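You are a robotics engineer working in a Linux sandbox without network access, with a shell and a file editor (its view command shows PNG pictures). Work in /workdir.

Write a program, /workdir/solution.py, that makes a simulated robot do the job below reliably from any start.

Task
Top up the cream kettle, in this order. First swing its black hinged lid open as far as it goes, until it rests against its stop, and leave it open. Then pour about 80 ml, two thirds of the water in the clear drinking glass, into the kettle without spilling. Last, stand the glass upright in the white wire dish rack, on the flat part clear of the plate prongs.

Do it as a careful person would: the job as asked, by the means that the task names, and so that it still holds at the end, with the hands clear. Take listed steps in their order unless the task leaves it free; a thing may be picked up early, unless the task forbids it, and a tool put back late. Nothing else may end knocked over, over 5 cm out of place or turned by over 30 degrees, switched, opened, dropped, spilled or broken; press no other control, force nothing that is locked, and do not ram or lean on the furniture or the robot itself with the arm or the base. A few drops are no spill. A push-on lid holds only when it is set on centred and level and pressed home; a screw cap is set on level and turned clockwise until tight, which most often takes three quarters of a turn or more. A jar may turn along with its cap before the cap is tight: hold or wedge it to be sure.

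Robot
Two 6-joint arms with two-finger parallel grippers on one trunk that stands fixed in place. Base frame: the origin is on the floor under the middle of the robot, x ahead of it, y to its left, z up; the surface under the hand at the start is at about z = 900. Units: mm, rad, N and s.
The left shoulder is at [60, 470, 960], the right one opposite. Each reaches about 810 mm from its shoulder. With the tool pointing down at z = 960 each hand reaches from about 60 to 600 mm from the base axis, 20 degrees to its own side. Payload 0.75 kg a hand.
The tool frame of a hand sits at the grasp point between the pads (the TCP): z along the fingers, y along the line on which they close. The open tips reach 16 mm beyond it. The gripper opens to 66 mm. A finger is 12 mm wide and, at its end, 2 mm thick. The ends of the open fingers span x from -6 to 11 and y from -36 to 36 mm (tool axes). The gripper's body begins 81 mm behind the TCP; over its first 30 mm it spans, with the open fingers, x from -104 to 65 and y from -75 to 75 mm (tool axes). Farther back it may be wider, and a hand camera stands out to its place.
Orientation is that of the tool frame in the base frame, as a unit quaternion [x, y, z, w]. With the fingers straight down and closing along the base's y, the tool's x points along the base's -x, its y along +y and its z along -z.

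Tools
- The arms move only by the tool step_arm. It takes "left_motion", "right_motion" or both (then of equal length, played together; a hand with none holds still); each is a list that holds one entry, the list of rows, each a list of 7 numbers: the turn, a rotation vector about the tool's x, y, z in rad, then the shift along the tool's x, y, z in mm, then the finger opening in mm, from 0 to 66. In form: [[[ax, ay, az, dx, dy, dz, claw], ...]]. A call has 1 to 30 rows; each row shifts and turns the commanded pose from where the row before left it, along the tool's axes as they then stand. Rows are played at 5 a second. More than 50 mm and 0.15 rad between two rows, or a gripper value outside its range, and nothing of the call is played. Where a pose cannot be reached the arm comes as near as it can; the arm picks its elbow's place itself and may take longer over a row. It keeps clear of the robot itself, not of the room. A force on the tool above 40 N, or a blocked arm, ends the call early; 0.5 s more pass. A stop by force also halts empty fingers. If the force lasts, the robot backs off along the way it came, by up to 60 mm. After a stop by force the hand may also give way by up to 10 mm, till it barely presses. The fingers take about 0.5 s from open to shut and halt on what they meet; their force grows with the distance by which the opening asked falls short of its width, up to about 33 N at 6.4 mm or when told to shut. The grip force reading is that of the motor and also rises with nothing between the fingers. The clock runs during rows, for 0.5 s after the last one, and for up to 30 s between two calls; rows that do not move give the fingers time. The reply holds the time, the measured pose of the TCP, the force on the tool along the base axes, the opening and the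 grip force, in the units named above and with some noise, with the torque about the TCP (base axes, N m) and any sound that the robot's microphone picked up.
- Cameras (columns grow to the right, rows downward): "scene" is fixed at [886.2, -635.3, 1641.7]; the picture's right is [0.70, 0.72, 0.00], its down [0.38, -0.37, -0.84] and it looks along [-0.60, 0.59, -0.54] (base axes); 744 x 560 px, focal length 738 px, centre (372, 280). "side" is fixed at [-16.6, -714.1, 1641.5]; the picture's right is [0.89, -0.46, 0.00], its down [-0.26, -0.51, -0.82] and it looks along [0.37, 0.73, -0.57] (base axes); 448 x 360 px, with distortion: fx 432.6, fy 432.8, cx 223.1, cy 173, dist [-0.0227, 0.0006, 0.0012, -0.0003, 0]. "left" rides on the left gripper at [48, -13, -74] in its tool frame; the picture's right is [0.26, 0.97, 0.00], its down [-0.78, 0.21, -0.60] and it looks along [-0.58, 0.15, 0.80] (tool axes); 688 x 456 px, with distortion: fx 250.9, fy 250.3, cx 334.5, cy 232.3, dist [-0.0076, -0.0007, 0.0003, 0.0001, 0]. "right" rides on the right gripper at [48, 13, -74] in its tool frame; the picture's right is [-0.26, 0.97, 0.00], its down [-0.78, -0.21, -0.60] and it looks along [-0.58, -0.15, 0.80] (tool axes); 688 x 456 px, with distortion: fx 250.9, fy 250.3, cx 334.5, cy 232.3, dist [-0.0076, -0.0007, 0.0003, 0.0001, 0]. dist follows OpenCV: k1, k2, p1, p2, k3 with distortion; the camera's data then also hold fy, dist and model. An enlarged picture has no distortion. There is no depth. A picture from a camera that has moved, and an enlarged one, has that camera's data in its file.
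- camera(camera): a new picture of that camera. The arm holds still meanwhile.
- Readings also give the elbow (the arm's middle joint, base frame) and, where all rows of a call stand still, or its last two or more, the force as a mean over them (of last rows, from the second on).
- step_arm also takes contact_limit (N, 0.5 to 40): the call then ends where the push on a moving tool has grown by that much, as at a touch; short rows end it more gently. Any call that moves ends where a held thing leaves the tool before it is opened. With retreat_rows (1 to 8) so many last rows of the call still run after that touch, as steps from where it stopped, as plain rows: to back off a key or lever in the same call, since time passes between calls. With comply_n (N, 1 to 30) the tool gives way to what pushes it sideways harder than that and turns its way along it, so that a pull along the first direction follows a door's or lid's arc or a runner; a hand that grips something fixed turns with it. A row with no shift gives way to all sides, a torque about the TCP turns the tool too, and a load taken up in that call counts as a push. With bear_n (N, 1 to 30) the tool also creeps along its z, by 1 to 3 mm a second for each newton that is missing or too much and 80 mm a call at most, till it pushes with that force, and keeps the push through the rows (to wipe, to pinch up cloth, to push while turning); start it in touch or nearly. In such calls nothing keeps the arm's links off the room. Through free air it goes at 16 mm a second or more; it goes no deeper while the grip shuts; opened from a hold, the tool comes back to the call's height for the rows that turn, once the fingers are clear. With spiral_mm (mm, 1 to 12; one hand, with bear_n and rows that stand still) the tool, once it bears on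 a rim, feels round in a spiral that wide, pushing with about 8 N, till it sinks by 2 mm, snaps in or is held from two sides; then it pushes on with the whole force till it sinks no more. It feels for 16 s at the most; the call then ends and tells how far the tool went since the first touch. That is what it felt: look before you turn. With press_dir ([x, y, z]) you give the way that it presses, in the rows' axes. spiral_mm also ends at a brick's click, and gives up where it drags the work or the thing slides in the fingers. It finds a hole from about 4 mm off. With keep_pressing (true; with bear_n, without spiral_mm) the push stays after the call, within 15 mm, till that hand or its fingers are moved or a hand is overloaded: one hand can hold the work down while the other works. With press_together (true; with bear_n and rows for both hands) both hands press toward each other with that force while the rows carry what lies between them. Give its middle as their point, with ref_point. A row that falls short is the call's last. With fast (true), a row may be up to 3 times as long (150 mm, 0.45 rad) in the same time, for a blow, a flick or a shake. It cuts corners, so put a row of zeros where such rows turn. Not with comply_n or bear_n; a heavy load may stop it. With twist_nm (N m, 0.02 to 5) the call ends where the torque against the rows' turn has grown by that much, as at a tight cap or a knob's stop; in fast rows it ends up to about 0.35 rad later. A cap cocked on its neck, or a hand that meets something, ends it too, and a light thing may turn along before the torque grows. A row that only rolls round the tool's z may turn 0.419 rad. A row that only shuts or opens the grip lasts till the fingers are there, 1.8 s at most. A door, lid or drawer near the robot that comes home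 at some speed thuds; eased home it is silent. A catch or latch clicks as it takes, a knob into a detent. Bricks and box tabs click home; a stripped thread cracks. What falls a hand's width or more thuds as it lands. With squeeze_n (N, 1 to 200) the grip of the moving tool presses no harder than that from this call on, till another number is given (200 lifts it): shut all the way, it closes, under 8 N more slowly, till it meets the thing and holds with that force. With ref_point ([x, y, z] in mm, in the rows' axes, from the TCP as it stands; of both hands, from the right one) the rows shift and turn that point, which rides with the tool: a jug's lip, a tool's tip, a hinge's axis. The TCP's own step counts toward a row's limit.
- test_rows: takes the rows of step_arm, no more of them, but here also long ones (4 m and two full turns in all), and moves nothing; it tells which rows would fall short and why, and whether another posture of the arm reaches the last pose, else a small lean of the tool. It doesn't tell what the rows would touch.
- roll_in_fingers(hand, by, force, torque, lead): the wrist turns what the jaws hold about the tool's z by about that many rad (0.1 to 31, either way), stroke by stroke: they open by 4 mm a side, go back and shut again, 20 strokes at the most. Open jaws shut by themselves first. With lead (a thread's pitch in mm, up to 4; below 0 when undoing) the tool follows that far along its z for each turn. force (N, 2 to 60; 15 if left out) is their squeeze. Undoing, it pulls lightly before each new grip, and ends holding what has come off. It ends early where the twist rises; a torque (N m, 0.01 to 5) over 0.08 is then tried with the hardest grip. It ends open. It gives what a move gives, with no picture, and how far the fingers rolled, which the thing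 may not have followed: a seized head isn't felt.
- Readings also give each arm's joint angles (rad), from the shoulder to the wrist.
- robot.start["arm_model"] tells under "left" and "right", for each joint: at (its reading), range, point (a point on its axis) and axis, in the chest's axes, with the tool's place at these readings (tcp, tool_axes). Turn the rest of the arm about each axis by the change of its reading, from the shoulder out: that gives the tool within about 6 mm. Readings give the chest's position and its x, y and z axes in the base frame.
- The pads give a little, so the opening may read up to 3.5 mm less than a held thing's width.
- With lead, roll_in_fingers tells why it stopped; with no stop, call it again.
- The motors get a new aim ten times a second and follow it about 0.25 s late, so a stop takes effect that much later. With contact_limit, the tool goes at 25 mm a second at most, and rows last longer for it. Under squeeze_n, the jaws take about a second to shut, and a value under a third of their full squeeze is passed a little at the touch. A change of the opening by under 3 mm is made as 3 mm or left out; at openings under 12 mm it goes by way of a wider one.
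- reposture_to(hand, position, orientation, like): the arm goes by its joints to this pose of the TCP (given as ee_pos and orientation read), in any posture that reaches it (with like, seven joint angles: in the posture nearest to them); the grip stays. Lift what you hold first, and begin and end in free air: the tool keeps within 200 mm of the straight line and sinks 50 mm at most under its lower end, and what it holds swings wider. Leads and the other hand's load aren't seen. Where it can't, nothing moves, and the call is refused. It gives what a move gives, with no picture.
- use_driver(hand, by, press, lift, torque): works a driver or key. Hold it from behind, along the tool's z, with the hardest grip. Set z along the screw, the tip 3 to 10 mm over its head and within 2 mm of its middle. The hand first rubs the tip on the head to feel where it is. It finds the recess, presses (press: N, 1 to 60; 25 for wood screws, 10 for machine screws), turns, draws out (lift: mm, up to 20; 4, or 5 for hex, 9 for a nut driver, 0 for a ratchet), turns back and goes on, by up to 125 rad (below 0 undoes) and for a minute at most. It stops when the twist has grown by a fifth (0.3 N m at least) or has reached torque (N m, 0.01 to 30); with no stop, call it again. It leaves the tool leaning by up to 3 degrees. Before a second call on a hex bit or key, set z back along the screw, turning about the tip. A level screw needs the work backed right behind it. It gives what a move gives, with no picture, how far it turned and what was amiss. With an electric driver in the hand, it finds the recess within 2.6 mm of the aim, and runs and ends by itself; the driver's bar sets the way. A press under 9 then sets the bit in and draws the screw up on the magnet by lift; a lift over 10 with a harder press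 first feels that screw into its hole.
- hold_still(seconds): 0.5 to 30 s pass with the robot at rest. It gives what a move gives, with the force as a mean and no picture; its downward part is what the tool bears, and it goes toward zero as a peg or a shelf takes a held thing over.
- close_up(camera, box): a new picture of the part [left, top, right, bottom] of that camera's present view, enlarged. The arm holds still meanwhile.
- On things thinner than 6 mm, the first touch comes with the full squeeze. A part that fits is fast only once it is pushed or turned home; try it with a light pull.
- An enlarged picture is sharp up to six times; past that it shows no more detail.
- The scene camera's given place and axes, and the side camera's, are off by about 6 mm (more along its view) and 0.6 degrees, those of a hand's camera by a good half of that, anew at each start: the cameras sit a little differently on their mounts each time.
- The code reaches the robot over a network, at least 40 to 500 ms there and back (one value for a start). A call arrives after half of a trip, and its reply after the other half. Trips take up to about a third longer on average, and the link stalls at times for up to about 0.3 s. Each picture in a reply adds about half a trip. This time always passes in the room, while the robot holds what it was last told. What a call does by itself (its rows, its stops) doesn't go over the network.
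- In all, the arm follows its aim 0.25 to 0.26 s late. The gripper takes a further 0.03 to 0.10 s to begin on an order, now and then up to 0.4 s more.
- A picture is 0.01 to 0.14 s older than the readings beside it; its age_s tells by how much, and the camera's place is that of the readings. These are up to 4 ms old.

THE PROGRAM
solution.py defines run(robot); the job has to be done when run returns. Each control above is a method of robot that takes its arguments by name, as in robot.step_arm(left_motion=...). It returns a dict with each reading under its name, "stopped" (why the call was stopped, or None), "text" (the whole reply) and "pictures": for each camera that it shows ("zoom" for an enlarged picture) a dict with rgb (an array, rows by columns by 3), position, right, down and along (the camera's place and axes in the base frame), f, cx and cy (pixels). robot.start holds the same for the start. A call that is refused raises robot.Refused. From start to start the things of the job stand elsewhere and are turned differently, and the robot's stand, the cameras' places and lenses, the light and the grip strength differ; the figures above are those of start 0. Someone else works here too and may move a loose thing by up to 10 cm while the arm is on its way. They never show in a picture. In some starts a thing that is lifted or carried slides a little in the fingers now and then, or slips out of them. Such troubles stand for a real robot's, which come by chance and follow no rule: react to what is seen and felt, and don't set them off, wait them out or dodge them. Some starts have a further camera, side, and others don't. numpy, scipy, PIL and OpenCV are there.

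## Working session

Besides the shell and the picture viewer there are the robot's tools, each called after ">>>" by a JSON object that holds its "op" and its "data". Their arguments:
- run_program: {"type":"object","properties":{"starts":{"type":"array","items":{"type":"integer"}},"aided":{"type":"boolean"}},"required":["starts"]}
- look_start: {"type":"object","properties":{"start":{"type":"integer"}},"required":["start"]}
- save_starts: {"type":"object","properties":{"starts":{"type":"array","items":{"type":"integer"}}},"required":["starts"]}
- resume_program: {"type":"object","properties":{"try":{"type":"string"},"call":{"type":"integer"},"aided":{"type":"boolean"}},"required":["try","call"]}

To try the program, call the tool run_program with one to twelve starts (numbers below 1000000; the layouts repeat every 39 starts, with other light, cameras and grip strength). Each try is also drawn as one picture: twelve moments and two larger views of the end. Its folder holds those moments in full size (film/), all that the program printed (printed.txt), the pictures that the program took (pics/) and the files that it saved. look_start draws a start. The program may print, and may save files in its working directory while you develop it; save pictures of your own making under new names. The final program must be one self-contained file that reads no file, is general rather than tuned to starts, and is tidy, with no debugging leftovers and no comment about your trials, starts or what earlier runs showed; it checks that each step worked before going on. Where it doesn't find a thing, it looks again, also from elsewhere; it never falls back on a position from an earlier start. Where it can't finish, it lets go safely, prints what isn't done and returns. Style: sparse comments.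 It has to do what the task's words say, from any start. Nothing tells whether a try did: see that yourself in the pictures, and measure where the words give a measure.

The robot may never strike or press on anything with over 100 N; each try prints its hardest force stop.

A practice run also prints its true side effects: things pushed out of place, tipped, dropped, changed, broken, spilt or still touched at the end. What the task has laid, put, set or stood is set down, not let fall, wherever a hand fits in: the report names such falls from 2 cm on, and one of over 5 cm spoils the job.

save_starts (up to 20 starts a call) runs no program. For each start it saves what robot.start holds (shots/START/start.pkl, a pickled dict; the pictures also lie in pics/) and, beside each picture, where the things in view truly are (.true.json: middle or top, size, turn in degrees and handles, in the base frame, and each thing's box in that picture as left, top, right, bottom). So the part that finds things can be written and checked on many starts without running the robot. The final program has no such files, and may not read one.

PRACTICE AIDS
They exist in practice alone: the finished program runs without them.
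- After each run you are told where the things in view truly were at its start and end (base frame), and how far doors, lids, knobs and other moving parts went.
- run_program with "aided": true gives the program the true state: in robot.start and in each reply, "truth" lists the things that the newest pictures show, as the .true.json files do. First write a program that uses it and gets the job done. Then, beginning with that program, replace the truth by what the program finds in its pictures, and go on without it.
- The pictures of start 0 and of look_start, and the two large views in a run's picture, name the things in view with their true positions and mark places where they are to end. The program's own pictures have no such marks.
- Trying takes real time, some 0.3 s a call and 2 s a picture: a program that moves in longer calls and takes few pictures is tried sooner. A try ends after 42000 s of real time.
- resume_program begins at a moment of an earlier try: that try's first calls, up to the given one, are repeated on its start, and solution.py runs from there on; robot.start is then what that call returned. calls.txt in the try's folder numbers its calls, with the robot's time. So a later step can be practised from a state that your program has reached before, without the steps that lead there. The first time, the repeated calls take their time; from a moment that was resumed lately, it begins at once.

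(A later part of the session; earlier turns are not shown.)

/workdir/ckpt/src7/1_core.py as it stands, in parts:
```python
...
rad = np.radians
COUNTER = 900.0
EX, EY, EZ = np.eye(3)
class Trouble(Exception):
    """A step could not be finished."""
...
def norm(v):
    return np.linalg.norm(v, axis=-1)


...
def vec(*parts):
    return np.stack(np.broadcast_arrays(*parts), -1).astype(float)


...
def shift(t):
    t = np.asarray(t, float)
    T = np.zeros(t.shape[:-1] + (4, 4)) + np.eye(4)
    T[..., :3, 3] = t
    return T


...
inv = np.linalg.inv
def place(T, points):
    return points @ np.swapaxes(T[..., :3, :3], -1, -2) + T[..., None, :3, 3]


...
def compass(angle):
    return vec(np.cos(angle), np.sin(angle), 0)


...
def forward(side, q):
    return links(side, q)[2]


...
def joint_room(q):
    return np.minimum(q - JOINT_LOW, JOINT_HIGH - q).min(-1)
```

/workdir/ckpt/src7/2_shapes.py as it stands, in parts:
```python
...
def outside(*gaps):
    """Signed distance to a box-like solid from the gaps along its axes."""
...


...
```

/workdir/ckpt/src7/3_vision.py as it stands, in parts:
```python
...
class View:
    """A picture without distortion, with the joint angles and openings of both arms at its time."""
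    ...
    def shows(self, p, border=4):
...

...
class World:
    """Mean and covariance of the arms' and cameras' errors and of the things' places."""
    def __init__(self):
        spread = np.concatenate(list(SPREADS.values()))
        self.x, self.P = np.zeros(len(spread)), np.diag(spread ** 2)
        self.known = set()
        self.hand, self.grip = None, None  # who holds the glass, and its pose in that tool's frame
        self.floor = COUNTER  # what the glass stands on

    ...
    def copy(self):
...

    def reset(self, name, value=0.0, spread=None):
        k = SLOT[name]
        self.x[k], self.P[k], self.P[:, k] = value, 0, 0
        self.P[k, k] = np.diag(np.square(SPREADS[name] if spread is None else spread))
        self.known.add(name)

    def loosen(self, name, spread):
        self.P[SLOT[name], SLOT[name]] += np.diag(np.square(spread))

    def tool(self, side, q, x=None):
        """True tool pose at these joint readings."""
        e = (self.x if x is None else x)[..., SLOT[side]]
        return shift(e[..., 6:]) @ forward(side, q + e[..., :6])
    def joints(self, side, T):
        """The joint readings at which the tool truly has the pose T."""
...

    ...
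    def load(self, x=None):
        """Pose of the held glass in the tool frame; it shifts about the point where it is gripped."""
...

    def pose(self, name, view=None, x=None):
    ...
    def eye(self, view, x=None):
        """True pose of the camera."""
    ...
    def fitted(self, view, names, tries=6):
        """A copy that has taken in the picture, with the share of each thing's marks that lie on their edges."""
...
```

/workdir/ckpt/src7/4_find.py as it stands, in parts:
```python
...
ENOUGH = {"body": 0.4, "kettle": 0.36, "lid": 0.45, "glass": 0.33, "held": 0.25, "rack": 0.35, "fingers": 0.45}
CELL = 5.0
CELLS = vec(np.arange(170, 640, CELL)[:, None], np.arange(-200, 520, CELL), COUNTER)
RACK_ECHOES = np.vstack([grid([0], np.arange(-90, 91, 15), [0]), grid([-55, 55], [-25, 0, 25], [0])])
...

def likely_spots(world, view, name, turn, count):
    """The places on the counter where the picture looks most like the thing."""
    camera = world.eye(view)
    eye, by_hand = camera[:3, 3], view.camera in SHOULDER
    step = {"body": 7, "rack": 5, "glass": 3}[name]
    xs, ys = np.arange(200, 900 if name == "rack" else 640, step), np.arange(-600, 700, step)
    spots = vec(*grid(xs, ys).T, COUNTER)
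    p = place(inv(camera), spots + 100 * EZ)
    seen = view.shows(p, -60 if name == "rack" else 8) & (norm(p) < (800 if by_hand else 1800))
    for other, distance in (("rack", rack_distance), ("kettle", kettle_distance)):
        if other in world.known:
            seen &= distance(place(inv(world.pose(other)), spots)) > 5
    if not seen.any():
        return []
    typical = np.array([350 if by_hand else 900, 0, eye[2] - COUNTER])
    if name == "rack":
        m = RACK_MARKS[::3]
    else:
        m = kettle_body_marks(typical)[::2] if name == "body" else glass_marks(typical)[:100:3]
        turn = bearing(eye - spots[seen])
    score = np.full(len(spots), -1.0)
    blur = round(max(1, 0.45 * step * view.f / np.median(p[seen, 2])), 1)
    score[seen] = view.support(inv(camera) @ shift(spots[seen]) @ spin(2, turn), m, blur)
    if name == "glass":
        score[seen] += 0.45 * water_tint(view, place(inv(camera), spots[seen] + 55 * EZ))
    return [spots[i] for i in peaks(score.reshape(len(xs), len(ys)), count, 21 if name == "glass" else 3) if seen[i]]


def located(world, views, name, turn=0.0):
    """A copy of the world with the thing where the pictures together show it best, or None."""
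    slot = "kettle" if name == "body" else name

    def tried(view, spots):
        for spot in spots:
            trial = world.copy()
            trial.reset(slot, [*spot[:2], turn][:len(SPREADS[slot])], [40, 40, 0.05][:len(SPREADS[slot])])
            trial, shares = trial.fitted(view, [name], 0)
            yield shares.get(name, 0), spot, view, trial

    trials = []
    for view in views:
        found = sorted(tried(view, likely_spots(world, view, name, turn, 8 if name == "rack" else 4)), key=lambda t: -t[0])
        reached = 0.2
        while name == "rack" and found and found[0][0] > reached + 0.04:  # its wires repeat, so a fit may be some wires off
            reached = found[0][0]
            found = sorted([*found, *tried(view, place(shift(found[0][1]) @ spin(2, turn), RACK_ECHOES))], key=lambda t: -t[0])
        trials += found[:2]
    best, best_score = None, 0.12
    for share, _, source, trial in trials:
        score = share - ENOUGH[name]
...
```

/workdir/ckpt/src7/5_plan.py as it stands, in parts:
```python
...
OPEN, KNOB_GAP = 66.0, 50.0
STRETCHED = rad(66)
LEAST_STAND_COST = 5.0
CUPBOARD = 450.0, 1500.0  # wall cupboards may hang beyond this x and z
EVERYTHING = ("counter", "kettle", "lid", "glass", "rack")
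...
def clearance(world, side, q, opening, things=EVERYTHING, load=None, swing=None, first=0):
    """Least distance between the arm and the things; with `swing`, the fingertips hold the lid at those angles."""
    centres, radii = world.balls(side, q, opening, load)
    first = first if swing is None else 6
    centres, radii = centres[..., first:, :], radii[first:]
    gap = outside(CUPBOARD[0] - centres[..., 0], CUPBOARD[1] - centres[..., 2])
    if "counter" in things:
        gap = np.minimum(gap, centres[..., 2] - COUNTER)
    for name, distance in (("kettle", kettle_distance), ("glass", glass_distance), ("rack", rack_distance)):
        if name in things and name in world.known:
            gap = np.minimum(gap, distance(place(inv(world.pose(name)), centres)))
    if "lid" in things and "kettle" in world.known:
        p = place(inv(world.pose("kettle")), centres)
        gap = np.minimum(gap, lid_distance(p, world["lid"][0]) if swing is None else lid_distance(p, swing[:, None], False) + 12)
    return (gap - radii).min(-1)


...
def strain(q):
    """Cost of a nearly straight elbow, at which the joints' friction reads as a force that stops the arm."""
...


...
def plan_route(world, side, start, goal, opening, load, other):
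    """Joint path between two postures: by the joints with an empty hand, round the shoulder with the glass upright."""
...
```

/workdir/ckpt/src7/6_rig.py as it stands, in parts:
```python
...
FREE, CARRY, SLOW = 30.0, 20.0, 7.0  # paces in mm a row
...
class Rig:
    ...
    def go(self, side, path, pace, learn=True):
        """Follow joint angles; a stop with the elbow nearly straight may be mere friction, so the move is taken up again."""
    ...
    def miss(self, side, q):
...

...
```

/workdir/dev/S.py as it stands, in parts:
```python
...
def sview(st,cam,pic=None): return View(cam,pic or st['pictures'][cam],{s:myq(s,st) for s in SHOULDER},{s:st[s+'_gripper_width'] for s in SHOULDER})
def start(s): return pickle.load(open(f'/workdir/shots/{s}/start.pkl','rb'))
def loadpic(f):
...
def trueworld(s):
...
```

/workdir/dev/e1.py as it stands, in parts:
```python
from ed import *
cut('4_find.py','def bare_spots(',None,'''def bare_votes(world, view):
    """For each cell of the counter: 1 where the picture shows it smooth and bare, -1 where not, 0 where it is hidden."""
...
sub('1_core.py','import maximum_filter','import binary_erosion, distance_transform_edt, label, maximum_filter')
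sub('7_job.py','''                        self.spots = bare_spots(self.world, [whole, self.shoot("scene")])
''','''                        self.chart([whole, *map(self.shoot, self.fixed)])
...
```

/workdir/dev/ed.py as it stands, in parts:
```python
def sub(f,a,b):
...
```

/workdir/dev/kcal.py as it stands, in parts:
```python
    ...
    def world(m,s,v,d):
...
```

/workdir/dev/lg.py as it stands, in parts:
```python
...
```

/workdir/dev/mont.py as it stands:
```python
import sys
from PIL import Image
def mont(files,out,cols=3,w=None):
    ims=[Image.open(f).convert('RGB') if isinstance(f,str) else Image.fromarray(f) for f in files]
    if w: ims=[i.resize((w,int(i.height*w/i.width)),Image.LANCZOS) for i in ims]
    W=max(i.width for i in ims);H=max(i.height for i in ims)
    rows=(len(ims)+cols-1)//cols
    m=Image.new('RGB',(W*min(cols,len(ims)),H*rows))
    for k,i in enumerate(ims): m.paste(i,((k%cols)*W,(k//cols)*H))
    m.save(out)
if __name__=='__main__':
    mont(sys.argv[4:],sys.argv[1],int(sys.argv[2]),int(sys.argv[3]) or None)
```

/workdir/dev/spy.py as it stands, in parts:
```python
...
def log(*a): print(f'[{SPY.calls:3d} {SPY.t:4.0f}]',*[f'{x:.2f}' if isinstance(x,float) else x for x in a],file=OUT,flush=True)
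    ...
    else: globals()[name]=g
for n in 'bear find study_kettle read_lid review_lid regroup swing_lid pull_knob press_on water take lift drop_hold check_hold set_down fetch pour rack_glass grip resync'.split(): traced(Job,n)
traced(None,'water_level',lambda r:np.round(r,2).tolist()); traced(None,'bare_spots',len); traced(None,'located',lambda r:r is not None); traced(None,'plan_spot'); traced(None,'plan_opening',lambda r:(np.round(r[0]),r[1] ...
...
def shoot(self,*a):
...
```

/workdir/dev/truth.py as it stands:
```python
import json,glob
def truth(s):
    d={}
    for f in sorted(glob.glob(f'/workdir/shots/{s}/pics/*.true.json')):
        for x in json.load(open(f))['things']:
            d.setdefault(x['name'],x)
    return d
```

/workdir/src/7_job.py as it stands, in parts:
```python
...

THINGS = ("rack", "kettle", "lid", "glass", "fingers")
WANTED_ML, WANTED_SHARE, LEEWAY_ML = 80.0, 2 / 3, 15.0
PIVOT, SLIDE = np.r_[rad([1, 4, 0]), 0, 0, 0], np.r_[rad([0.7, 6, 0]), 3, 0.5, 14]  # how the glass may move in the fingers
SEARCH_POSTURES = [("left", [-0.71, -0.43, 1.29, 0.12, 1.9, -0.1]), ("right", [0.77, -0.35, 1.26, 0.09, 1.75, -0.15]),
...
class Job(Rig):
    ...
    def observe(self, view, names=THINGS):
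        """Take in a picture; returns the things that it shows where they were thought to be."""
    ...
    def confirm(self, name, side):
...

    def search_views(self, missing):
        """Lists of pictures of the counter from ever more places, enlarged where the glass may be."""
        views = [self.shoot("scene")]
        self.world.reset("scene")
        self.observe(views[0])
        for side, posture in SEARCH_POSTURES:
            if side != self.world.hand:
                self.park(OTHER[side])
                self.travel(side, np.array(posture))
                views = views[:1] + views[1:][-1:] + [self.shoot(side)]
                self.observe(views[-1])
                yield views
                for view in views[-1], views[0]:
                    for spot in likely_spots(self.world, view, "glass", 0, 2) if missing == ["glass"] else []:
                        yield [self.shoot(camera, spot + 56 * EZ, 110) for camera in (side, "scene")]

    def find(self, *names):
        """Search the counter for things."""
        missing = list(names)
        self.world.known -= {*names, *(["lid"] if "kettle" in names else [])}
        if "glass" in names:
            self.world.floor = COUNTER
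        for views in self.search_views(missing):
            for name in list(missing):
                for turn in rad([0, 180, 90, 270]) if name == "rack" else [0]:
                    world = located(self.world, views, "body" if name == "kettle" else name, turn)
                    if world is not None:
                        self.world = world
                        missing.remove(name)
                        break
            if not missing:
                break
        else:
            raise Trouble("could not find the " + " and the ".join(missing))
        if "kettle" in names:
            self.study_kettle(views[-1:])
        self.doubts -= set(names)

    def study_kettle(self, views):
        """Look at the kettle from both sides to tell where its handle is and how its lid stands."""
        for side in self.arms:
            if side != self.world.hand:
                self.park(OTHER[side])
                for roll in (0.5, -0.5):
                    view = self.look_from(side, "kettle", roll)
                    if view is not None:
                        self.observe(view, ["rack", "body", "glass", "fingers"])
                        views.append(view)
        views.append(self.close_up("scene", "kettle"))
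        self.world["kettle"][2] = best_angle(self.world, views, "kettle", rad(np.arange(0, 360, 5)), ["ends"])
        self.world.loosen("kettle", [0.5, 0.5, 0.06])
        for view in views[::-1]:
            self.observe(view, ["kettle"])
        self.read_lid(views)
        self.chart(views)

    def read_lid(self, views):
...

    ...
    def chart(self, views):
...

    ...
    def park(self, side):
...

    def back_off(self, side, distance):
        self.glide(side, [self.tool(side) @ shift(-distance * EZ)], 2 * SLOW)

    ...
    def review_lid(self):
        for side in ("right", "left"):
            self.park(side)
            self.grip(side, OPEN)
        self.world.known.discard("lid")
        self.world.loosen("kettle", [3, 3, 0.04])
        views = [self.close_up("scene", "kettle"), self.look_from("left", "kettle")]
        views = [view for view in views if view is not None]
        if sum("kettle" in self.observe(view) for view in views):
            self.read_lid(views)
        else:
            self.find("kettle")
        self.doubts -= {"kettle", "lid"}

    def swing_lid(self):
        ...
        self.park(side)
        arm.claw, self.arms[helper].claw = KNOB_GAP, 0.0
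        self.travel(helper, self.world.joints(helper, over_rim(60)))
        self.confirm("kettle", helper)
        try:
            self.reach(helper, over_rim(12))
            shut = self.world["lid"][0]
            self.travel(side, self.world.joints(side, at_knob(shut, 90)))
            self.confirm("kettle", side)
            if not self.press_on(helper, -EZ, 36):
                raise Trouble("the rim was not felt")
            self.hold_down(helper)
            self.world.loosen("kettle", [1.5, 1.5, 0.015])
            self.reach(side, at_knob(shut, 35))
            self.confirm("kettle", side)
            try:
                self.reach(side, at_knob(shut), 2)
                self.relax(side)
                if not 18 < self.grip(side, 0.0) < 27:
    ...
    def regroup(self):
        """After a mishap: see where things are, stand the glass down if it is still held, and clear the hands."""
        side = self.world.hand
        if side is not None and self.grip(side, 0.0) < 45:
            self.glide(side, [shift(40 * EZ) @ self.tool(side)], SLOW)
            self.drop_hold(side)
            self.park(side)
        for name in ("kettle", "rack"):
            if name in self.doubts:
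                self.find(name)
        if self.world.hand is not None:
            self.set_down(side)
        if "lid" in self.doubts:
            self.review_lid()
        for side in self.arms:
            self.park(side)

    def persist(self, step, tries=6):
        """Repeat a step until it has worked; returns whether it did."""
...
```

```bash
cd /workdir; python - <<'E'
import glob,re
from collections import Counter
C=Counter()
for f in sorted(glob.glob('runs/02[4-9]_start*/log.txt')):
    cur=[]
    for l in open(f):
        m=re.search(r'see \d+ \S+ study_kettle kettle ([\d.]+)(!?)',l)
        if m: cur.append(m.group(2)=='')
        if 'read_lid ->' in l and cur:
            C[(sum(cur),len(cur))]+=1
            if sum(cur)<len(cur)-1: print(f,cur)
            cur=[]
print(C)
E
cd dev; python - <<'E'
from ed import *
sub('3_vision.py','''        self.known = set()
''','''        self.known, self.lost = set(), set()  # a lost thing keeps its last place
''')
sub('3_vision.py','''        self.known.add(name)

''','''        self.known.add(name)
        self.lost.discard(name)

    def forget(self, *names):
        self.lost |= self.known & set(names)
        self.known -= set(names)

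''')
sub('4_find.py','''def likely_spots(world, view, name, turn, count):
    """The places on the counter where the picture looks most like the thing."""''','''def likely_spots(world, view, name, turn, count, near=None):
    """The places on the counter, or only those near a point, where the picture looks most like the thing."""''')
sub('4_find.py','''    for other, distance in (("rack", rack_distance), ("kettle", kettle_distance)):
        if other''','''    if near is not None:
        seen &= norm(spots - near) < STRAY + 30
    for other, distance in (("rack", rack_distance), ("kettle", kettle_distance)):
        if other''')
sub('4_find.py','def located(world, views, name, turn=0.0):','def located(world, views, name, turn=0.0, near=None):')
sub('4_find.py','''8 if name == "rack" else 4)), key''','''8 if name == "rack" else 4, near)), key''')
sub('4_find.py','CELL = 5.0\n','STRAY = 100.0  # how far someone else may move a thing\nCELL = 5.0\n')
sub('5_plan.py','''    if "lid" in things and "kettle" in world.known:''','''    if "kettle" in world.lost:
        gap = np.minimum(gap, outside(norm(centres[..., :2] - world["kettle"][:2]) - 110 - STRAY, centres[..., 2] - LID_TOP))
    if "lid" in things and "kettle" in world.known:''')
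sub('5_plan.py','STRETCHED = rad(66)\n','STRETCHED = rad(66)\nLID_TOP = COUNTER + 310\n')
E
cat > t18.py <<'E'
from S import *
rng=np.random.default_rng(1)
for s in range(39):
    st=start(s); tw=trueworld(s); w=World()
    w.reset('rack',tw['rack'],[4,4,.01]); w.reset('glass',tw['glass'],[3,3])
    v=sview(st,'scene'); w=w.fitted(v,['rack'])[0]
    out=[]
    for cams in (['scene'],[c for c in st['pictures']]):
        a=rng.uniform(0,6.3); near=vec(*tw['kettle'][:2],COUNTER)+95*compass(a)
        t=time.process_time(); r=located(w,[sview(st,c) for c in cams],'body',tw['kettle'][2],near)
        out.append((len(cams),None if r is None else (r['kettle']-tw['kettle'])[:2].round(),round(time.process_time()-t,1)))
    far=located(w,[sview(st,c) for c in st['pictures']],'body',0,vec(*tw['kettle'][:2],COUNTER)+260*EY*(1 if s%2 else -1))
    print(s,out,'false:',None if far is None else (far['kettle']-tw['kettle'])[:2].round(),flush=True)
E
python t18.py
```

```text
runs/029_start1033/log.txt [False, False, False, False, False]
Counter({(6, 6): 40, (4, 4): 1, (0, 5): 1})
0 [(1, array([-2., -1.]), 0.2), (4, array([-3., -1.]), 1.0)] false: None
1 [(1, array([ 3., -1.]), 0.2), (4, array([ 3., -1.]), 0.6)] false: None
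2 [(1, array([4., 3.]), 0.3), (4, array([3., 1.]), 1.2)] false: None
3 [(1, array([4., 1.]), 0.2), (4, array([5., 1.]), 1.8)] false: None
4 [(1, array([ 2., -1.]), 0.3), (4, array([ 2., -1.]), 2.3)] false: None
5 [(1, array([1., 1.]), 0.2), (4, array([1., 1.]), 1.0)] false: None
6 [(1, array([ 0., -2.]), 0.2), (4, array([ 1., -2.]), 1.7)] false: None
7 [(1, array([ 2., -1.]), 0.2), (4, array([ 2., -2.]), 2.1)] false: None
8 [(1, array([ 0., -1.]), 0.2), (4, array([ 0., -1.]), 1.3)] false: None
9 [(1, array([2., 0.]), 0.2), (4, array([1., 1.]), 1.0)] false: None
10 [(1, array([2., 0.]), 0.3), (4, array([ 1., -1.]), 1.8)] false: None
11 [(1, array([1., 1.]), 0.2), (4, array([1., 0.]), 2.2)] false: None
12 [(1, array([-0.,  1.]), 0.3), (4, array([-0.,  1.]), 1.6)] false: None
13 [(1, array([ 0., -0.]), 0.2), (4, array([-0., -0.]), 2.2)] false: None
14 [(1, array([1., 2.]), 0.2), (4, array([-1., -1.]), 1.0)] false: None
15 [(1, array([-2.,  4.]), 0.2), (4, array([-1.,  3.]), 2.0)] false: None
16 [(1, array([-2.,  2.]), 0.3), (4, array([-1.,  3.]), 2.0)] false: None
17 [(1, array([2., 3.]), 0.2), (4, array([1., 0.]), 0.7)] false: None
18 [(1, array([3., 2.]), 0.2), (4, array([2., 0.]), 0.9)] false: None
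19 [(1, array([1., 1.]), 0.2), (4, array([1., 1.]), 2.5)] false: None
20 [(1, array([-0.,  1.]), 0.3), (4, array([ 0., -0.]), 1.6)] false: None
21 [(1, array([-1., -0.]), 0.1), (4, array([-2., -1.]), 0.8)] false: None
22 [(1, array([2., 2.]), 0.2), (4, array([3., 2.]), 1.6)] false: None
23 [(1, array([ 2., -2.]), 0.2), (4, array([ 3., -1.]), 1.9)] false: None
24 [(1, array([0., 1.]), 0.2), (4, array([1., 1.]), 1.7)] false: None
25 [(1, array([ 1., -0.]), 0.2), (4, array([ 2., -2.]), 1.3)] false: None
26 [(1, array([-1.,  3.]), 0.2), (4, array([0., 3.]), 0.9)] false: None
27 [(1, array([1., 1.]), 0.2), (4, array([ 1., -0.]), 1.5)] false: None
28 [(1, array([ 3., -2.]), 0.3), (4, array([ 3., -2.]), 1.6)] false: None
29 [(1, array([-2.,  3.]), 0.2), (4, array([-4.,  2.]), 1.2)] false: None
30 [(1, array([ 2., -1.]), 0.2), (4, array([ 1., -1.]), 1.0)] false: None
31 [(1, array([2., 1.]), 0.2), (4, array([1., 0.]), 2.4)] false: None
32 [(1, array([-2.,  1.]), 0.3), (4, array([-4.,  3.]), 2.4)] false: None
33 [(1, array([-1.,  3.]), 0.2), (4, array([-2.,  3.]), 1.3)] false: None
34 [(1, array([2., 1.]), 0.2), (4, array([4., 3.]), 2.1)] false: None
35 [(1, array([ 3., -1.]), 0.2), (4, array([4., 1.]), 1.7)] false: None
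36 [(1, array([ 1., -1.]), 0.3), (4, array([ 2., -2.]), 1.8)] false: None
37 [(1, array([1., 2.]), 0.2), (4, array([1., 1.]), 1.9)] false: None
38 [(1, array([-0.,  2.]), 0.2), (4, array([-1.,  2.]), 1.9)] false: None
```

```bash
cd /workdir/dev; python - <<'E'
from ed import *
sub('7_job.py','''        self.world.known -= {*names, *(["lid"] if "kettle" in names else [])}
''','''        self.world.forget(*names, *(["lid"] if "kettle" in names else []))
''')
sub('7_job.py','''        if "kettle" in names:
            self.study_kettle(views[-1:])
        self.doubts -= set(names)

    def study_kettle(self, views):
        """Look at the kettle from both sides to tell where its handle is and how its lid stands."""
''','''        if "kettle" in names and not self.study_kettle(views[-1:]):
            raise Trouble("what was taken for the kettle is something else")

    def find_again(self, name):
        """Look for a moved thing near its old place before any arm stirs; failing that, lift the hands and search."""
        self.doubts.add(name)
        self.world.forget(name, *(["lid"] if name == "kettle" else []))
        views = [self.shoot(camera) for camera in (*self.fixed, *self.arms)]
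        world = located(self.world, views, SHAPE[name], self.world[name][2], self.world.pose(name)[:3, 3])
        self.world = world or self.world
        if world is None or name == "kettle" and not self.study_kettle([]):
            for side in self.arms:
                self.rise(side)
            self.find(name)
        self.doubts.discard(name)

    def study_kettle(self, views):
        """Look at the kettle from both sides to tell where its handle is and how its lid stands; returns whether it is there."""
''')
sub('7_job.py','''        for view in views[::-1]:
            self.observe(view, ["kettle"])
        self.read_lid(views)
        self.chart(views)
''','''        if sum(bool(self.observe(view, ["kettle"])) for view in views[::-1]) < len(views) / 2:
            self.world.forget("kettle")
            return False
        self.read_lid(views)
        self.chart(views)
        return True
''')
sub('7_job.py','''views, "body" if name == "kettle" else name, turn)''','''views, SHAPE[name], turn)''')
sub('7_job.py','''WANTED_ML,''','''SHAPE = {"kettle": "body", "rack": "rack", "glass": "glass"}  # what a thing is first known by
WANTED_ML,''') if False else None
sub('7_job.py','''THINGS = ("rack", "kettle", "lid", "glass", "fingers")
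''','''THINGS = ("rack", "kettle", "lid", "glass", "fingers")
SHAPE = {"kettle": "body", "rack": "rack", "glass": "glass"}  # what a search goes by
''')
sub('7_job.py','''    def back_off(self, side, distance):''','''    def rise(self, side):
        """Lift an empty hand that is over the counter straight up, toward a height that clears the open lid."""
        arm, tool = self.arms[side], self.tool(side)
        if side != self.world.hand and self.miss(side, arm.home) > 20 and tool[2, 3] < LID_TOP + 50:
            q = self.world.joints(side, shift(np.linspace(0, LID_TOP + 60 - tool[2, 3], 15)[:, None] * EZ) @ tool)
            self.go(side, np.vstack([arm.q, q[np.logical_and.accumulate(joint_room(q) > 0.05)]]), CARRY)

    def back_off(self, side, distance):''')
sub('7_job.py','''        else:
            self.find("kettle")
        self.doubts -= {"kettle", "lid"}''','''        else:
            self.find_again("kettle")
        self.doubts -= {"kettle", "lid"}''')
sub('7_job.py','''            if name in self.doubts:
                self.find(name)''','''            if name in self.doubts:
                self.find_again(name)''')
sub('../dev/spy.py',"'bear find study_kettle","'bear find find_again rise study_kettle")
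E
grep -n "JOINT_LOW\|JOINT_HIGH" ../src/1_core.py | head; grep -n "see 2[3-7] " ../runs/029_start1033/log.txt; ls *.py
```

```text
107:JOINT_LOW = np.array([-2.0, -1.6, 0.45, -2.8, 0.22, -2.8])
108:JOINT_HIGH = np.array([2.0, 1.13, 2.8, 2.8, 2.08, 2.8])
138:    return np.minimum(q - JOINT_LOW, JOINT_HIGH - q).min(-1)
69:[ 78  157]   see 24 right still_there rack 0.52 kettle 0.13! glass 0.42 fingers 0.91
70:[ 79  157]   see 25 scene* <genexpr> kettle 0.15! lid 0.20! glass 0.99
71:[ 80  157]   see 26 side* <genexpr> rack 0.81 kettle 0.07! lid 0.20! glass 0.62
74:[ 81  157]   see 27 scene search_views rack 0.78 glass 0.56
S.py
dry.py
e1.py
e2.py
e3.py
ed.py
err.py
errfit.py
fingercal.py
fit0.py
io_.py
kcal.py
kin.py
lag.py
lag2.py
lag3.py
lev.py
lg.py
lib.py
mont.py
p.py
ph.py
ph2.py
rackcal.py
rect.py
res.py
slip.py
spy.py
t.py
t1.py
t10.py
t11.py
t12.py
t13.py
t14.py
t15.py
t16.py
t17.py
t18.py
t2.py
t3.py
t4.py
t5.py
t6.py
t7.py
t8.py
t9.py
tf.py
truth.py
x1.py
x2.py
x3.py
x4.py
x5.py
x6.py
x7.py
x8.py
```

```bash
cd /workdir/dev; python - <<'E'
from ed import *
sub('7_job.py','''    def search_views(self, missing):''','''    def sighted(self, name, cameras):
        """The world with a thing where these cameras show it near its last place, or None."""
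        world = self.world.copy()
        world.forget(name)
        return located(world, [self.shoot(camera) for camera in cameras], SHAPE[name], world[name][2], world.pose(name)[:3, 3])

    def route(self, side, goal):
        """Before a way past the kettle is planned, see that nobody has moved it."""
        if {"kettle", "lid"} <= self.world.known and "kettle" not in self.doubts:
            now = self.sighted("kettle", self.fixed)
            if now is not None and norm(now["kettle"][:2] - self.world["kettle"][:2]) > 25:
                self.doubts.add("kettle")
                raise Trouble("the kettle has been moved")
        return super().route(side, goal)

    def search_views(self, missing):''')
sub('7_job.py','''        views = [self.shoot(camera) for camera in (*self.fixed, *self.arms)]
        world = located(self.world, views, SHAPE[name], self.world[name][2], self.world.pose(name)[:3, 3])
''','''        world = self.sighted(name, [*self.fixed, *self.arms])
''')
E
cat > t19.py <<'E'
from S import *
import sys
for r in sys.argv[1:]:
    d=f'/workdir/runs/{r}'; LOG,V=pickle.load(open(d+'/log.pkl','rb'))
    fs=[f[:-4] for f in sorted(glob.glob(d+'/pics/*.png')) if '/000_' not in f]
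    done=set(); out=[]
    for n,tag,cam,joints,op,wd,tr in V:
        if cam not in('scene','side') or n in done or not {'kettle','lid'}<=wd['known'] or n>len(fs): continue
        done.add(n); w=World(); w.__dict__.update(wd); v=View(cam,loadpic(fs[n-1]),joints,op)
        if not v.shows(place(inv(w.eye(v)),(w.pose('kettle')[:3,3]+100*EZ)[None]))[0]: continue
        u=w.copy(); u.forget('kettle')
        now=located(u,[v],'body',w['kettle'][2],w.pose('kettle')[:3,3])
        k=tr['kettle']; a=rad(k['yaw']); true=np.array(k['centre'][:2])-31*np.array([np.cos(a),np.sin(a)])
        out.append('-' if now is None else f"{norm(now['kettle'][:2]-true):.0f}"+('!' if norm(now['kettle'][:2]-w['kettle'][:2])>25 else ''))
    print(r,' '.join(out),flush=True)
E
python t19.py $(cd ../runs; ls -d 027_* 028_* 029_*)
```

```text
027_start10 1 2 3 2 3 3 3 3 3
027_start13 2 2 2 2 2 2 2
027_start17 2 2 2 1 2 10 6 6 11 11 6 6 10 1 13 13 13 12 13 12 13 14 17 13 14 13
027_start20 1 1 1 1
027_start23 5 5 5 5 5 5 5 5! 4! 5 - 5 - - 5
027_start30 4 4 4 6 6 6 -
027_start31 4 4 3 3 2 1 1 1
027_start35 4 3 3 2 3 4 - 12 3
027_start36 1 1 1 1 - 4 1
027_start38 1 1 1 1 1 2
027_start4 3 3 2 2 3 3
027_start6 2 1 0 1 0 0 - 25!
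028_start1014 5 4 4 5 4 - 3
028_start1015 1 5 6 6 5 2 2 0 1 - - - 4 - 4 94! - - - 3
028_start1016 2 2 2 1 1 - 1 - 3
028_start1017 1 1 1 1 1 1 4 5 8 6 8
028_start1019 2 3 1 1 - - 1
028_start1021 10 8 8 8 8 7 7
028_start1022 7 7 7 6 6
028_start1023 2 3 4 4
028_start1025 5 6! 4! 2 3 3 4 6 6 6 6 5 5 4 4
028_start1026 2 2 2 6 6 1! 3! 2 1 - 1
028_start1028 4 5 4 4 - 1 4
028_start1029 3 4 4 3 3 4 3
029_start1030 1 1 1 1 - - 3
029_start1032 4 5 4 4 4 4 4
029_start1033 5 5 5 5! 5! 5! 4! 6! 6 6
029_start1035 6 6 6 3 3 - -
029_start1036 5 6 5 3 - 3 - 2
029_start1038 3 3 3 3 2 3 2
029_start1039 11 11 11 11 11! 2! 10 10 9 10
029_start1041 2 2 1 1 1 15 1 10 10 10
029_start1042 4 4 5 4 9
029_start1046 1 0 0 1 1 - 1 2 1
029_start1047 4 3 4 4 4 4 4
029_start1048 2 3 3 3 3 3 19 - 22 2
```

```bash
cd /workdir/dev; python - <<'E'
from ed import *
sub('7_job.py','''> 25:
                self.doubts.add("kettle")
                raise Trouble("the kettle has been moved")
''','''> 25:
                self.confirm("kettle", side)
''')
E
cat > x9.py <<'E'
def experiment(job):
    job.chart([job.shoot(c) for c in job.fixed])
    if BLIND:
        real=Job.sighted
        def blind(self,name,cameras):
            Job.sighted=real; return None
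        Job.sighted=blind; job.doubts.add('kettle'); job.regroup()
    else:
        n=[0]
        def step():
            job.park('right')
        print(job.persist(step))
    job.shoot('scene')
E
python res.py 029_start1033 24 x9.py BLIND=False
```

```text
call 78
```

>>> {"op": "resume_program", "data": {"try": "029_start1033", "call": 78, "aided": true}}

```text
start 1033: the program ran to its end; ended at 211 s after 32 calls; force stops 0; side effects: none; picture: runs/030_start1033/film.png
truly, at the start (base frame, mm): kettle lid middle [323.0, -141.0, 1099.0], turned to -0.0 degrees (shut 0.0, open 82.0); drinking glass middle [329.0, 87.0, 956.0], turned 78.0 degrees; kettle middle [331.0, -114.0, 998.0], turned 73.0 degrees; rack top [595.0, 210.0, 928.0], turned -90.0 degrees; sponge middle [450.0, 505.0, 916.0]; mug middle [565.0, -425.0, 947.0], turned -130.0 degrees; steel scourer middle [563.0, 506.0, 915.0]; dishwasher tablet middle [567.0, -532.0, 911.0], turned -86.0 degrees; dishwasher tablet middle [570.0, -570.0, 911.0], turned -83.0 degrees; tablet dish middle [570.0, -570.0, 917.0], turned -86.0 degrees; dishwasher tablet middle [573.0, -608.0, 911.0], turned -80.0 degrees; washing-up liquid middle [665.0, 505.0, 1012.0], turned -15.0 degrees; kettle switch middle [431.0, -120.0, 922.0], turned to -0.0 degrees (shut 0.0, open 14.0); top kitchen unit drawer middle [484.0, -353.0, 772.0], slid to 0.0 (shut 0.0, open 460.0); dishwasher program dial middle [255.0, 240.0, 777.0], turned to 0.0 degrees (shut 0.0, open 240.0)
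truly, at the end (base frame, mm): kettle lid middle [376.0, -162.0, 1156.0], turned to 81.8 degrees (shut 0.0, open 82.0); drinking glass middle [329.0, 87.0, 956.0], turned 78.0 degrees; kettle middle [372.0, -183.0, 998.0], turned 78.0 degrees; rack top [595.0, 210.0, 928.0], turned -90.0 degrees; sponge middle [450.0, 505.0, 916.0]; mug middle [565.0, -425.0, 947.0], turned -130.0 degrees; steel scourer middle [563.0, 506.0, 915.0]; dishwasher tablet middle [567.0, -532.0, 911.0], turned -86.0 degrees; dishwasher tablet middle [570.0, -570.0, 911.0], turned -83.0 degrees; tablet dish middle [570.0, -570.0, 917.0], turned -86.0 degrees; dishwasher tablet middle [573.0, -608.0, 911.0], turned -80.0 degrees; washing-up liquid middle [665.0, 505.0, 1012.0], turned -15.0 degrees; kettle switch middle [471.0, -180.0, 922.0], turned to 0.0 degrees (shut 0.0, open 14.0); top kitchen unit drawer middle [484.0, -353.0, 772.0], slid to 0.0 (shut 0.0, open 460.0); dishwasher program dial middle [255.0, 240.0, 777.0], turned to 0.0 degrees (shut 0.0, open 240.0)
truly, parts that move: kettle lid turns from 0 (shut) to 82 (open) degrees: -0 at the start, -0 to 82 on the way, 81.8 at the end; kettle switch turns from 0 (shut) to 14 (open) degrees: -0 at the start, -0 to -0 on the way, 0 at the end; top kitchen unit drawer slides from 0 (shut) to 460 (open) mm: 0 at the start, 0 to 0 on the way, 0 at the end; dishwasher program dial turns from 0 (shut) to 240 (open) degrees: 0 at the start, 0 to 0 on the way, 0 at the end; dishwasher start button slides from 0 (shut) to 2 (open) mm: -0 at the start, -0 to -0 on the way, -0 at the end
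Setback: the kettle is not where it was
True
```

```bash
cd /workdir/dev; cut -c1-200 ../runs/030_start1033/log.txt | grep -v "  see" ; python res.py 029_start1033 24 x9.py BLIND=True
```

```text
[  3  160] bare_spots -> 112 cpu 0
[  5  160] located body -> True cpu 1
[ 12  160] located body -> True cpu 1
[ 13  165] resync right -> None cpu 0
[ 16  175] resync left -> None cpu 0
[ 28  203] read_lid -> None cpu 0 K [ 4. -2.] 0 lid 81.80 81 G [ 3.  -2.6] [329.0, 87.0, 956.0] 0
[ 28  203] bare_spots -> 128 cpu 0
[ 28  203] study_kettle -> True cpu 3 K [ 4. -2.] 0 lid 81.80 81 G [ 3.  -2.6] [329.0, 87.0, 956.0] 0
[ 28  203] find_again kettle -> None cpu 4 K [ 4. -2.] 0 lid 81.80 81 G [ 3.  -2.6] [329.0, 87.0, 956.0] 0
[ 30  203] located body -> True cpu 0
[ 31  211] regroup -> None cpu 4 K [ 4. -2.] 0 lid 81.80 81 G [ 3.  -2.6] [329.0, 87.0, 956.0] 0
[ 32  211] cpu 6.46
call 78
```

>>> {"op": "resume_program", "data": {"try": "029_start1033", "call": 78, "aided": true}}

```text
start 1033: the program ran to its end; ended at 215 s after 26 calls; force stops 0; side effects: none; picture: runs/031_start1033/film.png
truly, at the start (base frame, mm): kettle lid middle [323.0, -141.0, 1099.0], turned to -0.0 degrees (shut 0.0, open 82.0); drinking glass middle [329.0, 87.0, 956.0], turned 78.0 degrees; kettle middle [331.0, -114.0, 998.0], turned 73.0 degrees; rack top [595.0, 210.0, 928.0], turned -90.0 degrees; sponge middle [450.0, 505.0, 916.0]; mug middle [565.0, -425.0, 947.0], turned -130.0 degrees; steel scourer middle [563.0, 506.0, 915.0]; dishwasher tablet middle [567.0, -532.0, 911.0], turned -86.0 degrees; dishwasher tablet middle [570.0, -570.0, 911.0], turned -83.0 degrees; tablet dish middle [570.0, -570.0, 917.0], turned -86.0 degrees; dishwasher tablet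 middle [573.0, -608.0, 911.0], turned -80.0 degrees; washing-up liquid middle [665.0, 505.0, 1012.0], turned -15.0 degrees; kettle switch middle [431.0, -120.0, 922.0], turned to -0.0 degrees (shut 0.0, open 14.0); top kitchen unit drawer middle [484.0, -353.0, 772.0], slid to 0.0 (shut 0.0, open 460.0); dishwasher program dial middle [255.0, 240.0, 777.0], turned to 0.0 degrees (shut 0.0, open 240.0)
truly, at the end (base frame, mm): kettle lid middle [376.0, -162.0, 1156.0], turned to 81.8 degrees (shut 0.0, open 82.0); drinking glass middle [329.0, 87.0, 956.0], turned 78.0 degrees; kettle middle [372.0, -183.0, 998.0], turned 78.0 degrees; rack top [595.0, 210.0, 928.0], turned -90.0 degrees; sponge middle [450.0, 505.0, 916.0]; mug middle [565.0, -425.0, 947.0], turned -130.0 degrees; steel scourer middle [563.0, 506.0, 915.0]; dishwasher tablet middle [567.0, -532.0, 911.0], turned -86.0 degrees; dishwasher tablet middle [570.0, -570.0, 911.0], turned -83.0 degrees; tablet dish middle [570.0, -570.0, 917.0], turned -86.0 degrees; dishwasher tablet middle [573.0, -608.0, 911.0], turned -80.0 degrees; washing-up liquid middle [665.0, 505.0, 1012.0], turned -15.0 degrees; kettle switch middle [471.0, -180.0, 922.0], turned to 0.0 degrees (shut 0.0, open 14.0); top kitchen unit drawer middle [484.0, -353.0, 772.0], slid to 0.0 (shut 0.0, open 460.0); dishwasher program dial middle [255.0, 240.0, 777.0], turned to 0.0 degrees (shut 0.0, open 240.0)
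truly, parts that move: kettle lid turns from 0 (shut) to 82 (open) degrees: -0 at the start, -0 to 81.8 on the way, 81.8 at the end; kettle switch turns from 0 (shut) to 14 (open) degrees: -0 at the start, -0 to -0 on the way, 0 at the end; top kitchen unit drawer slides from 0 (shut) to 460 (open) mm: 0 at the start, 0 to 0 on the way, 0 at the end; dishwasher program dial turns from 0 (shut) to 240 (open) degrees: 0 at the start, 0 to 0 on the way, 0 at the end
```

```bash
cd /workdir/dev; cut -c1-200 ../runs/031_start1033/log.txt | head -24; python lg.py 031_start1033 right 1 12 | cut -c1-150; grep -B12 -A6 "no way to tilt" ../runs/029_start1048/log.txt | cut -c1-220
```

```text
[  3  160] bare_spots -> 116 cpu 0
[  3  160] rise left -> None cpu 0 K [-42.  70.] -2 lid 81.80 81 G [ 2.8 -1.8] [329.0, 87.0, 956.0] 0
[  4  162] resync right -> None cpu 0
[  5  165] rise right -> None cpu 0 K [-42.  70.] -2 lid 81.80 81 G [ 2.8 -1.8] [329.0, 87.0, 956.0] 0
[  6  165]   see 3 scene search_views rack 0.78 glass 0.62
[  9  178] resync left -> None cpu 0
[ 11  181]   see 4 left search_views rack 0.77 glass 0.53 fingers 0.78
[ 11  181] located body 0 -> True cpu 0
[ 13  186]   see 5 left study_kettle body 0.79 fingers 0.73
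[ 15  190]   see 6 left study_kettle rack 0.77 body 0.66 fingers 0.71
[ 19  202]   see 7 right study_kettle rack 0.36 body 0.69 glass 0.70 fingers 0.65
[ 21  206]   see 8 right study_kettle rack 0.25! body 0.70 glass 0.71 fingers 0.91
[ 22  206]   see 9 scene* <genexpr> kettle 0.83
[ 22  206]   see 8 right <genexpr> kettle 0.69
[ 22  206]   see 7 right <genexpr> kettle 0.69
[ 22  206]   see 6 left <genexpr> kettle 0.66
[ 22  206]   see 5 left <genexpr> kettle 0.80
[ 22  206]   see 4 left <genexpr> kettle 0.93
[ 22  206]   see 4 left read_lid
[ 22  206]   see 5 left read_lid lid 0.90
[ 22  206]   see 6 left read_lid lid 0.83
[ 22  206]   see 7 right read_lid lid 0.87
[ 22  206]   see 8 right read_lid lid 0.71
[ 22  206]   see 9 scene* read_lid lid 0.88
1 secon pos [ 202.7    0.8 1118.6] cmd-pos [  98.2 -471.    39.6] F [-0.7 -8.2 -2.1] w 65.8 q [ 86.   7.  81. -37.  67.  61.] dq [-86.2 -26.3  10.2  3
4 hand pos [ 202.4    0.5 1118.5] cmd-pos [0.3 0.3 0.1] F [-1.3 -8.9 -7.5] w 65.8 q [ 86.   7.  80. -37.  68.  60.] dq [-0.  -0.1  0.1 -0.1 -0.3  0.2]
5 right pos [ 200.9    1.9 1256.7] cmd-pos [ 1.2 -2.1  5.9] F [ -1.1 -20.5 -21. ] w 65.8 q [ 86.  19.  35. -34.  95.  41.] dq [-0.1 -0.2 -0.7 -0.1  0.
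7 right pos [ 179.7 -356.9 1507.9] cmd-pos [-0.8 -1.1  0.8] F [ 2.8  0.8 -8.8] w 65.8 q [-93. -19.  35. 141. 115.  26.] dq [-1.5  0.2 -0.1  1.5  0.   
8 right pos [ 301.7 -469.9 1158.2] cmd-pos [-0.5 -0.5  0. ] F [0.1 1.2 4.3] w 65.8 q [  0. -19.  91.   0. 109.   0.] dq [-0.2  0.  -0.   0.1  0.2 -0.1
9 hand pos [ 301.7 -469.9 1158. ] cmd-pos [-0.5 -0.5  0.2] F [0.4 0.6 4.6] w 65.8 q [  0. -19.  91.   0. 109.   0.] dq [-0.2  0.  -0.1  0.1  0.2 -0.1]
10 left_ pos [ 301.7 -470.1 1158. ] cmd-pos [-0.5 -0.3  0.2] F [-0.7  0.5  2.4] w 65.8 q [ -0. -19.  91.   0. 109.   0.] dq [-0.1 -0.1  0.   0.1 -0.  
12 left_ pos [ 301.6 -470.1 1157.3] cmd-pos [-0.4 -0.3  0.9] F [-2.2  0.   0.5] w 65.8 q [ -0. -19.  91.   0. 109.   0.] dq [-0.  -0.1 -0.1 -0.1  0.  
[ 81  152]   see 25 left still_there rack 0.78 kettle 0.59 lid 0.92 glass 0.52 fingers 0.86
[ 84  164]   see 26 left still_there rack 0.61 kettle 0.48 lid 0.85 glass 0.68 fingers 0.90
[ 88  172]   settle left 3 [-0.1  0.1  0.1 -0.2  0.   0. ] [ 0.2  0.1  0.2 -0.  -0.   0.2] [0.8 0.7 1.3 1.3 0.9 1.3]
[ 89  172]   see 27 left still_there kettle 0.49 lid 0.87 glass 0.50 fingers 0.80
[ 92  178] grip left -> 53.90 cpu 0 F 33.00 0.00 K [-1. -3.] 0 lid 82.00 82 G [ 0.3 -0.7] [310.0, 246.0, 956.0] 0
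[ 96  181] check_hold left -> 2.82 cpu 7 F 32.70 0.10 K [-2. -2.] 0 lid 82.00 82 H [-1.5  1.1 -3.1] tilt 0 0.90 [ 0.6 -0.4] [-1.9  0.2 -2. ]
[ 96  181] lift left -> True cpu 7 F 32.70 0.10 K [-2. -2.] 0 lid 82.00 82 H [-1.5  1.1 -3.1] tilt 0 0.90 [ 0.6 -0.4] [-1.9  0.2 -2. ]
[ 97  181]   see 31 left still_there kettle 0.32! lid 0.17!
[ 98  181]   see 32 scene* <genexpr> rack 0.77 kettle 0.86 lid 0.75
[ 98  181] take left -> None cpu 9 F 32.70 0.10 K [-2. -2.] 0 lid 82.00 82 H [-2.5  1.1 -5.1] tilt 1 0.90 [ 0.6 -0.4] [-1.9  0.2 -2. ]
[ 98  181] fetch -> left cpu 14 F 32.70 0.10 K [-2. -2.] 0 lid 82.00 82 H [-2.5  1.1 -5.1] tilt 1 0.90 [ 0.6 -0.4] [-1.9  0.2 -2. ]
[ 98  181] plan_pour left -> [] cpu 0
[ 98  181] pour TROUBLE no way to tilt the glass over the kettle
[ 99  191] grip left -> 53.90 cpu 0 F 32.70 0.10 K [-2. -2.] 0 lid 82.00 82 H [-1.2  1.1 -2.8] tilt 1 1.30 [ 0.6 -0.4] [-1.9  0.2 -2. ]
[ 99  191] plan_spot -> (np.float64(8.125724352994713), array([310.2, 245.6, 900. ])) cpu 0
[103  193] check_hold left -> 3.01 cpu 6 F 33.20 0.20 K [-2. -1.] 0 lid 82.00 82 H [-1.3  1.3 -2.5] tilt 0 0.80 [ 0.4 -0.4] [-2.4  0.2 -1.8]
[107  201] check_hold left -> 3.03 cpu 6 F 32.60 0.00 K [-2. -1.] 0 lid 82.00 82 H [-1.7  2.  -2.6] tilt 1 0.60 [0.6 0.1] [-2.5  0.2 -1.7]
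[108  201]   see 39 left stand_glass kettle 0.36 lid 0.15!
[112  210] check_hold left -> 3.69 cpu 5 F 33.20 0.00 K [-2. -1.] 0 lid 82.00 82 H [-1.2  2.4 -3.3] tilt 1 0.60 [ 0.3 -0.6] [-2.9  0.2 -2.3]
```

```bash
cd /workdir/dev; cat > t20.py <<'E'
from S import *
LOG,V=pickle.load(open('/workdir/runs/031_start1033/log.pkl','rb'))
n,tag,cam,joints,op,wd,tr=V[0]
w=World(); w.__dict__.update(wd); print(w.lost,w.known,w['kettle'])
class O: q=joints['left']; opening=66
home=rad([0,-19.2,90.8,0,108.9,0])
q0=rad([86,7,80.5,-37,67.5,60.5]); T=w.tool('right',q0)
for lim in (99,12,6):
    q=w.joints('right',shift(np.linspace(0,LID_TOP+60-T[2,3],15)[:,None]*EZ)@T)
    q=q[np.logical_and.accumulate((joint_room(q)>.05)&(strain(q)<lim))][-1]
    print(lim,np.degrees(q),forward('right',q)[:3,3],clearance(w,'right',q,66))
    r=plan_route(w,'right',q,home,66,None,O)
    if r is None: print(None); continue
    for x in r[::4]: print('  ',np.degrees(x).round(),forward('right',x)[:3,3].round(),clearance(w,'right',x,66).round())
E
python t20.py
```

```text
{'kettle', 'lid'} {'scene', 'rack', 'glass', 'jitter'} [ 323.41 -142.97    1.32]
99 [ 86.    18.97  34.93 -33.59  95.39  41.26] [ 203.3    -0.01 1256.2 ] 33.007438574225944
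   [ 86.  19.  35. -34.  95.  41.] [ 203.   -0. 1256.] 33.0
   [ 86.  -1.  35. -34.  95.  41.] [ 194. -133. 1404.] 107.0
   [ 86. -22.  35. -34.  95.  41.] [ 182. -309. 1497.] 107.0
   [ 76. -27.  41. -30.  97.  37.] [ 192. -346. 1480.] 105.0
   [ 57. -27.  54. -22. 100.  28.] [ 230. -345. 1411.] 105.0
   [ 43. -27.  63. -17. 102.  21.] [ 257. -363. 1355.] 105.0
   [ 24. -28.  75.  -9. 105.  11.] [ 279. -407. 1279.] 59.0
   [  5. -28.  88.  -2. 108.   2.] [ 274. -458. 1208.] 60.0
   [  0. -26.  91.   0. 109.   0.] [ 276. -470. 1184.] 61.0
   [  0. -22.  91.   0. 109.   0.] [ 290. -470. 1170.] 57.0
12 [ 86.    14.6   46.57 -33.52  89.28  45.22] [ 203.55   -0.14 1235.23] 11.861730296577889
   [ 86.  15.  47. -34.  89.  45.] [ 204.   -0. 1235.] 12.0
   [ 86.  -6.  47. -34.  89.  45.] [ 195. -126. 1385.] 108.0
   [ 86. -26.  47. -34.  89.  45.] [ 183. -295. 1481.] 106.0
   [ 76. -31.  51. -30.  91.  40.] [ 195. -334. 1463.] 104.0
   [ 57. -30.  61. -22.  96.  30.] [ 233. -340. 1393.] 104.0
   [ 43. -30.  69. -17.  99.  23.] [ 260. -362. 1339.] 104.0
   [ 24. -29.  79.  -9. 103.  13.] [ 279. -408. 1269.] 50.0
   [  5. -28.  88.  -2. 108.   3.] [ 273. -458. 1206.] 59.0
   [  0. -26.  91.   0. 109.   0.] [ 276. -470. 1184.] 61.0
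   [  0. -22.  91.   0. 109.   0.] [ 290. -470. 1170.] 57.0
6 [ 86.    11.84  55.12 -33.76  84.43  48.39] [ 203.74   -0.25 1214.23] -9.283977981069938
   [ 86.  12.  55. -34.  84.  48.] [ 204.   -0. 1214.] -9.0
   [ 86.  -9.  55. -34.  84.  48.] [ 195. -118. 1365.] 109.0
   [ 86. -29.  55. -34.  84.  48.] [ 184. -281. 1465.] 104.0
   [ 76. -33.  59. -30.  87.  43.] [ 198. -323. 1447.] 102.0
   [ 57. -32.  67. -23.  93.  32.] [ 238. -334. 1378.] 103.0
   [ 43. -31.  73. -17.  97.  24.] [ 263. -360. 1326.] 104.0
   [ 24. -30.  81.  -9. 102.  13.] [ 280. -408. 1261.] 43.0
   [  5. -28.  89.  -2. 108.   3.] [ 273. -458. 1204.] 58.0
   [  0. -26.  91.   0. 109.   0.] [ 276. -470. 1184.] 61.0
   [  0. -22.  91.   0. 109.   0.] [ 290. -470. 1170.] 57.0
```

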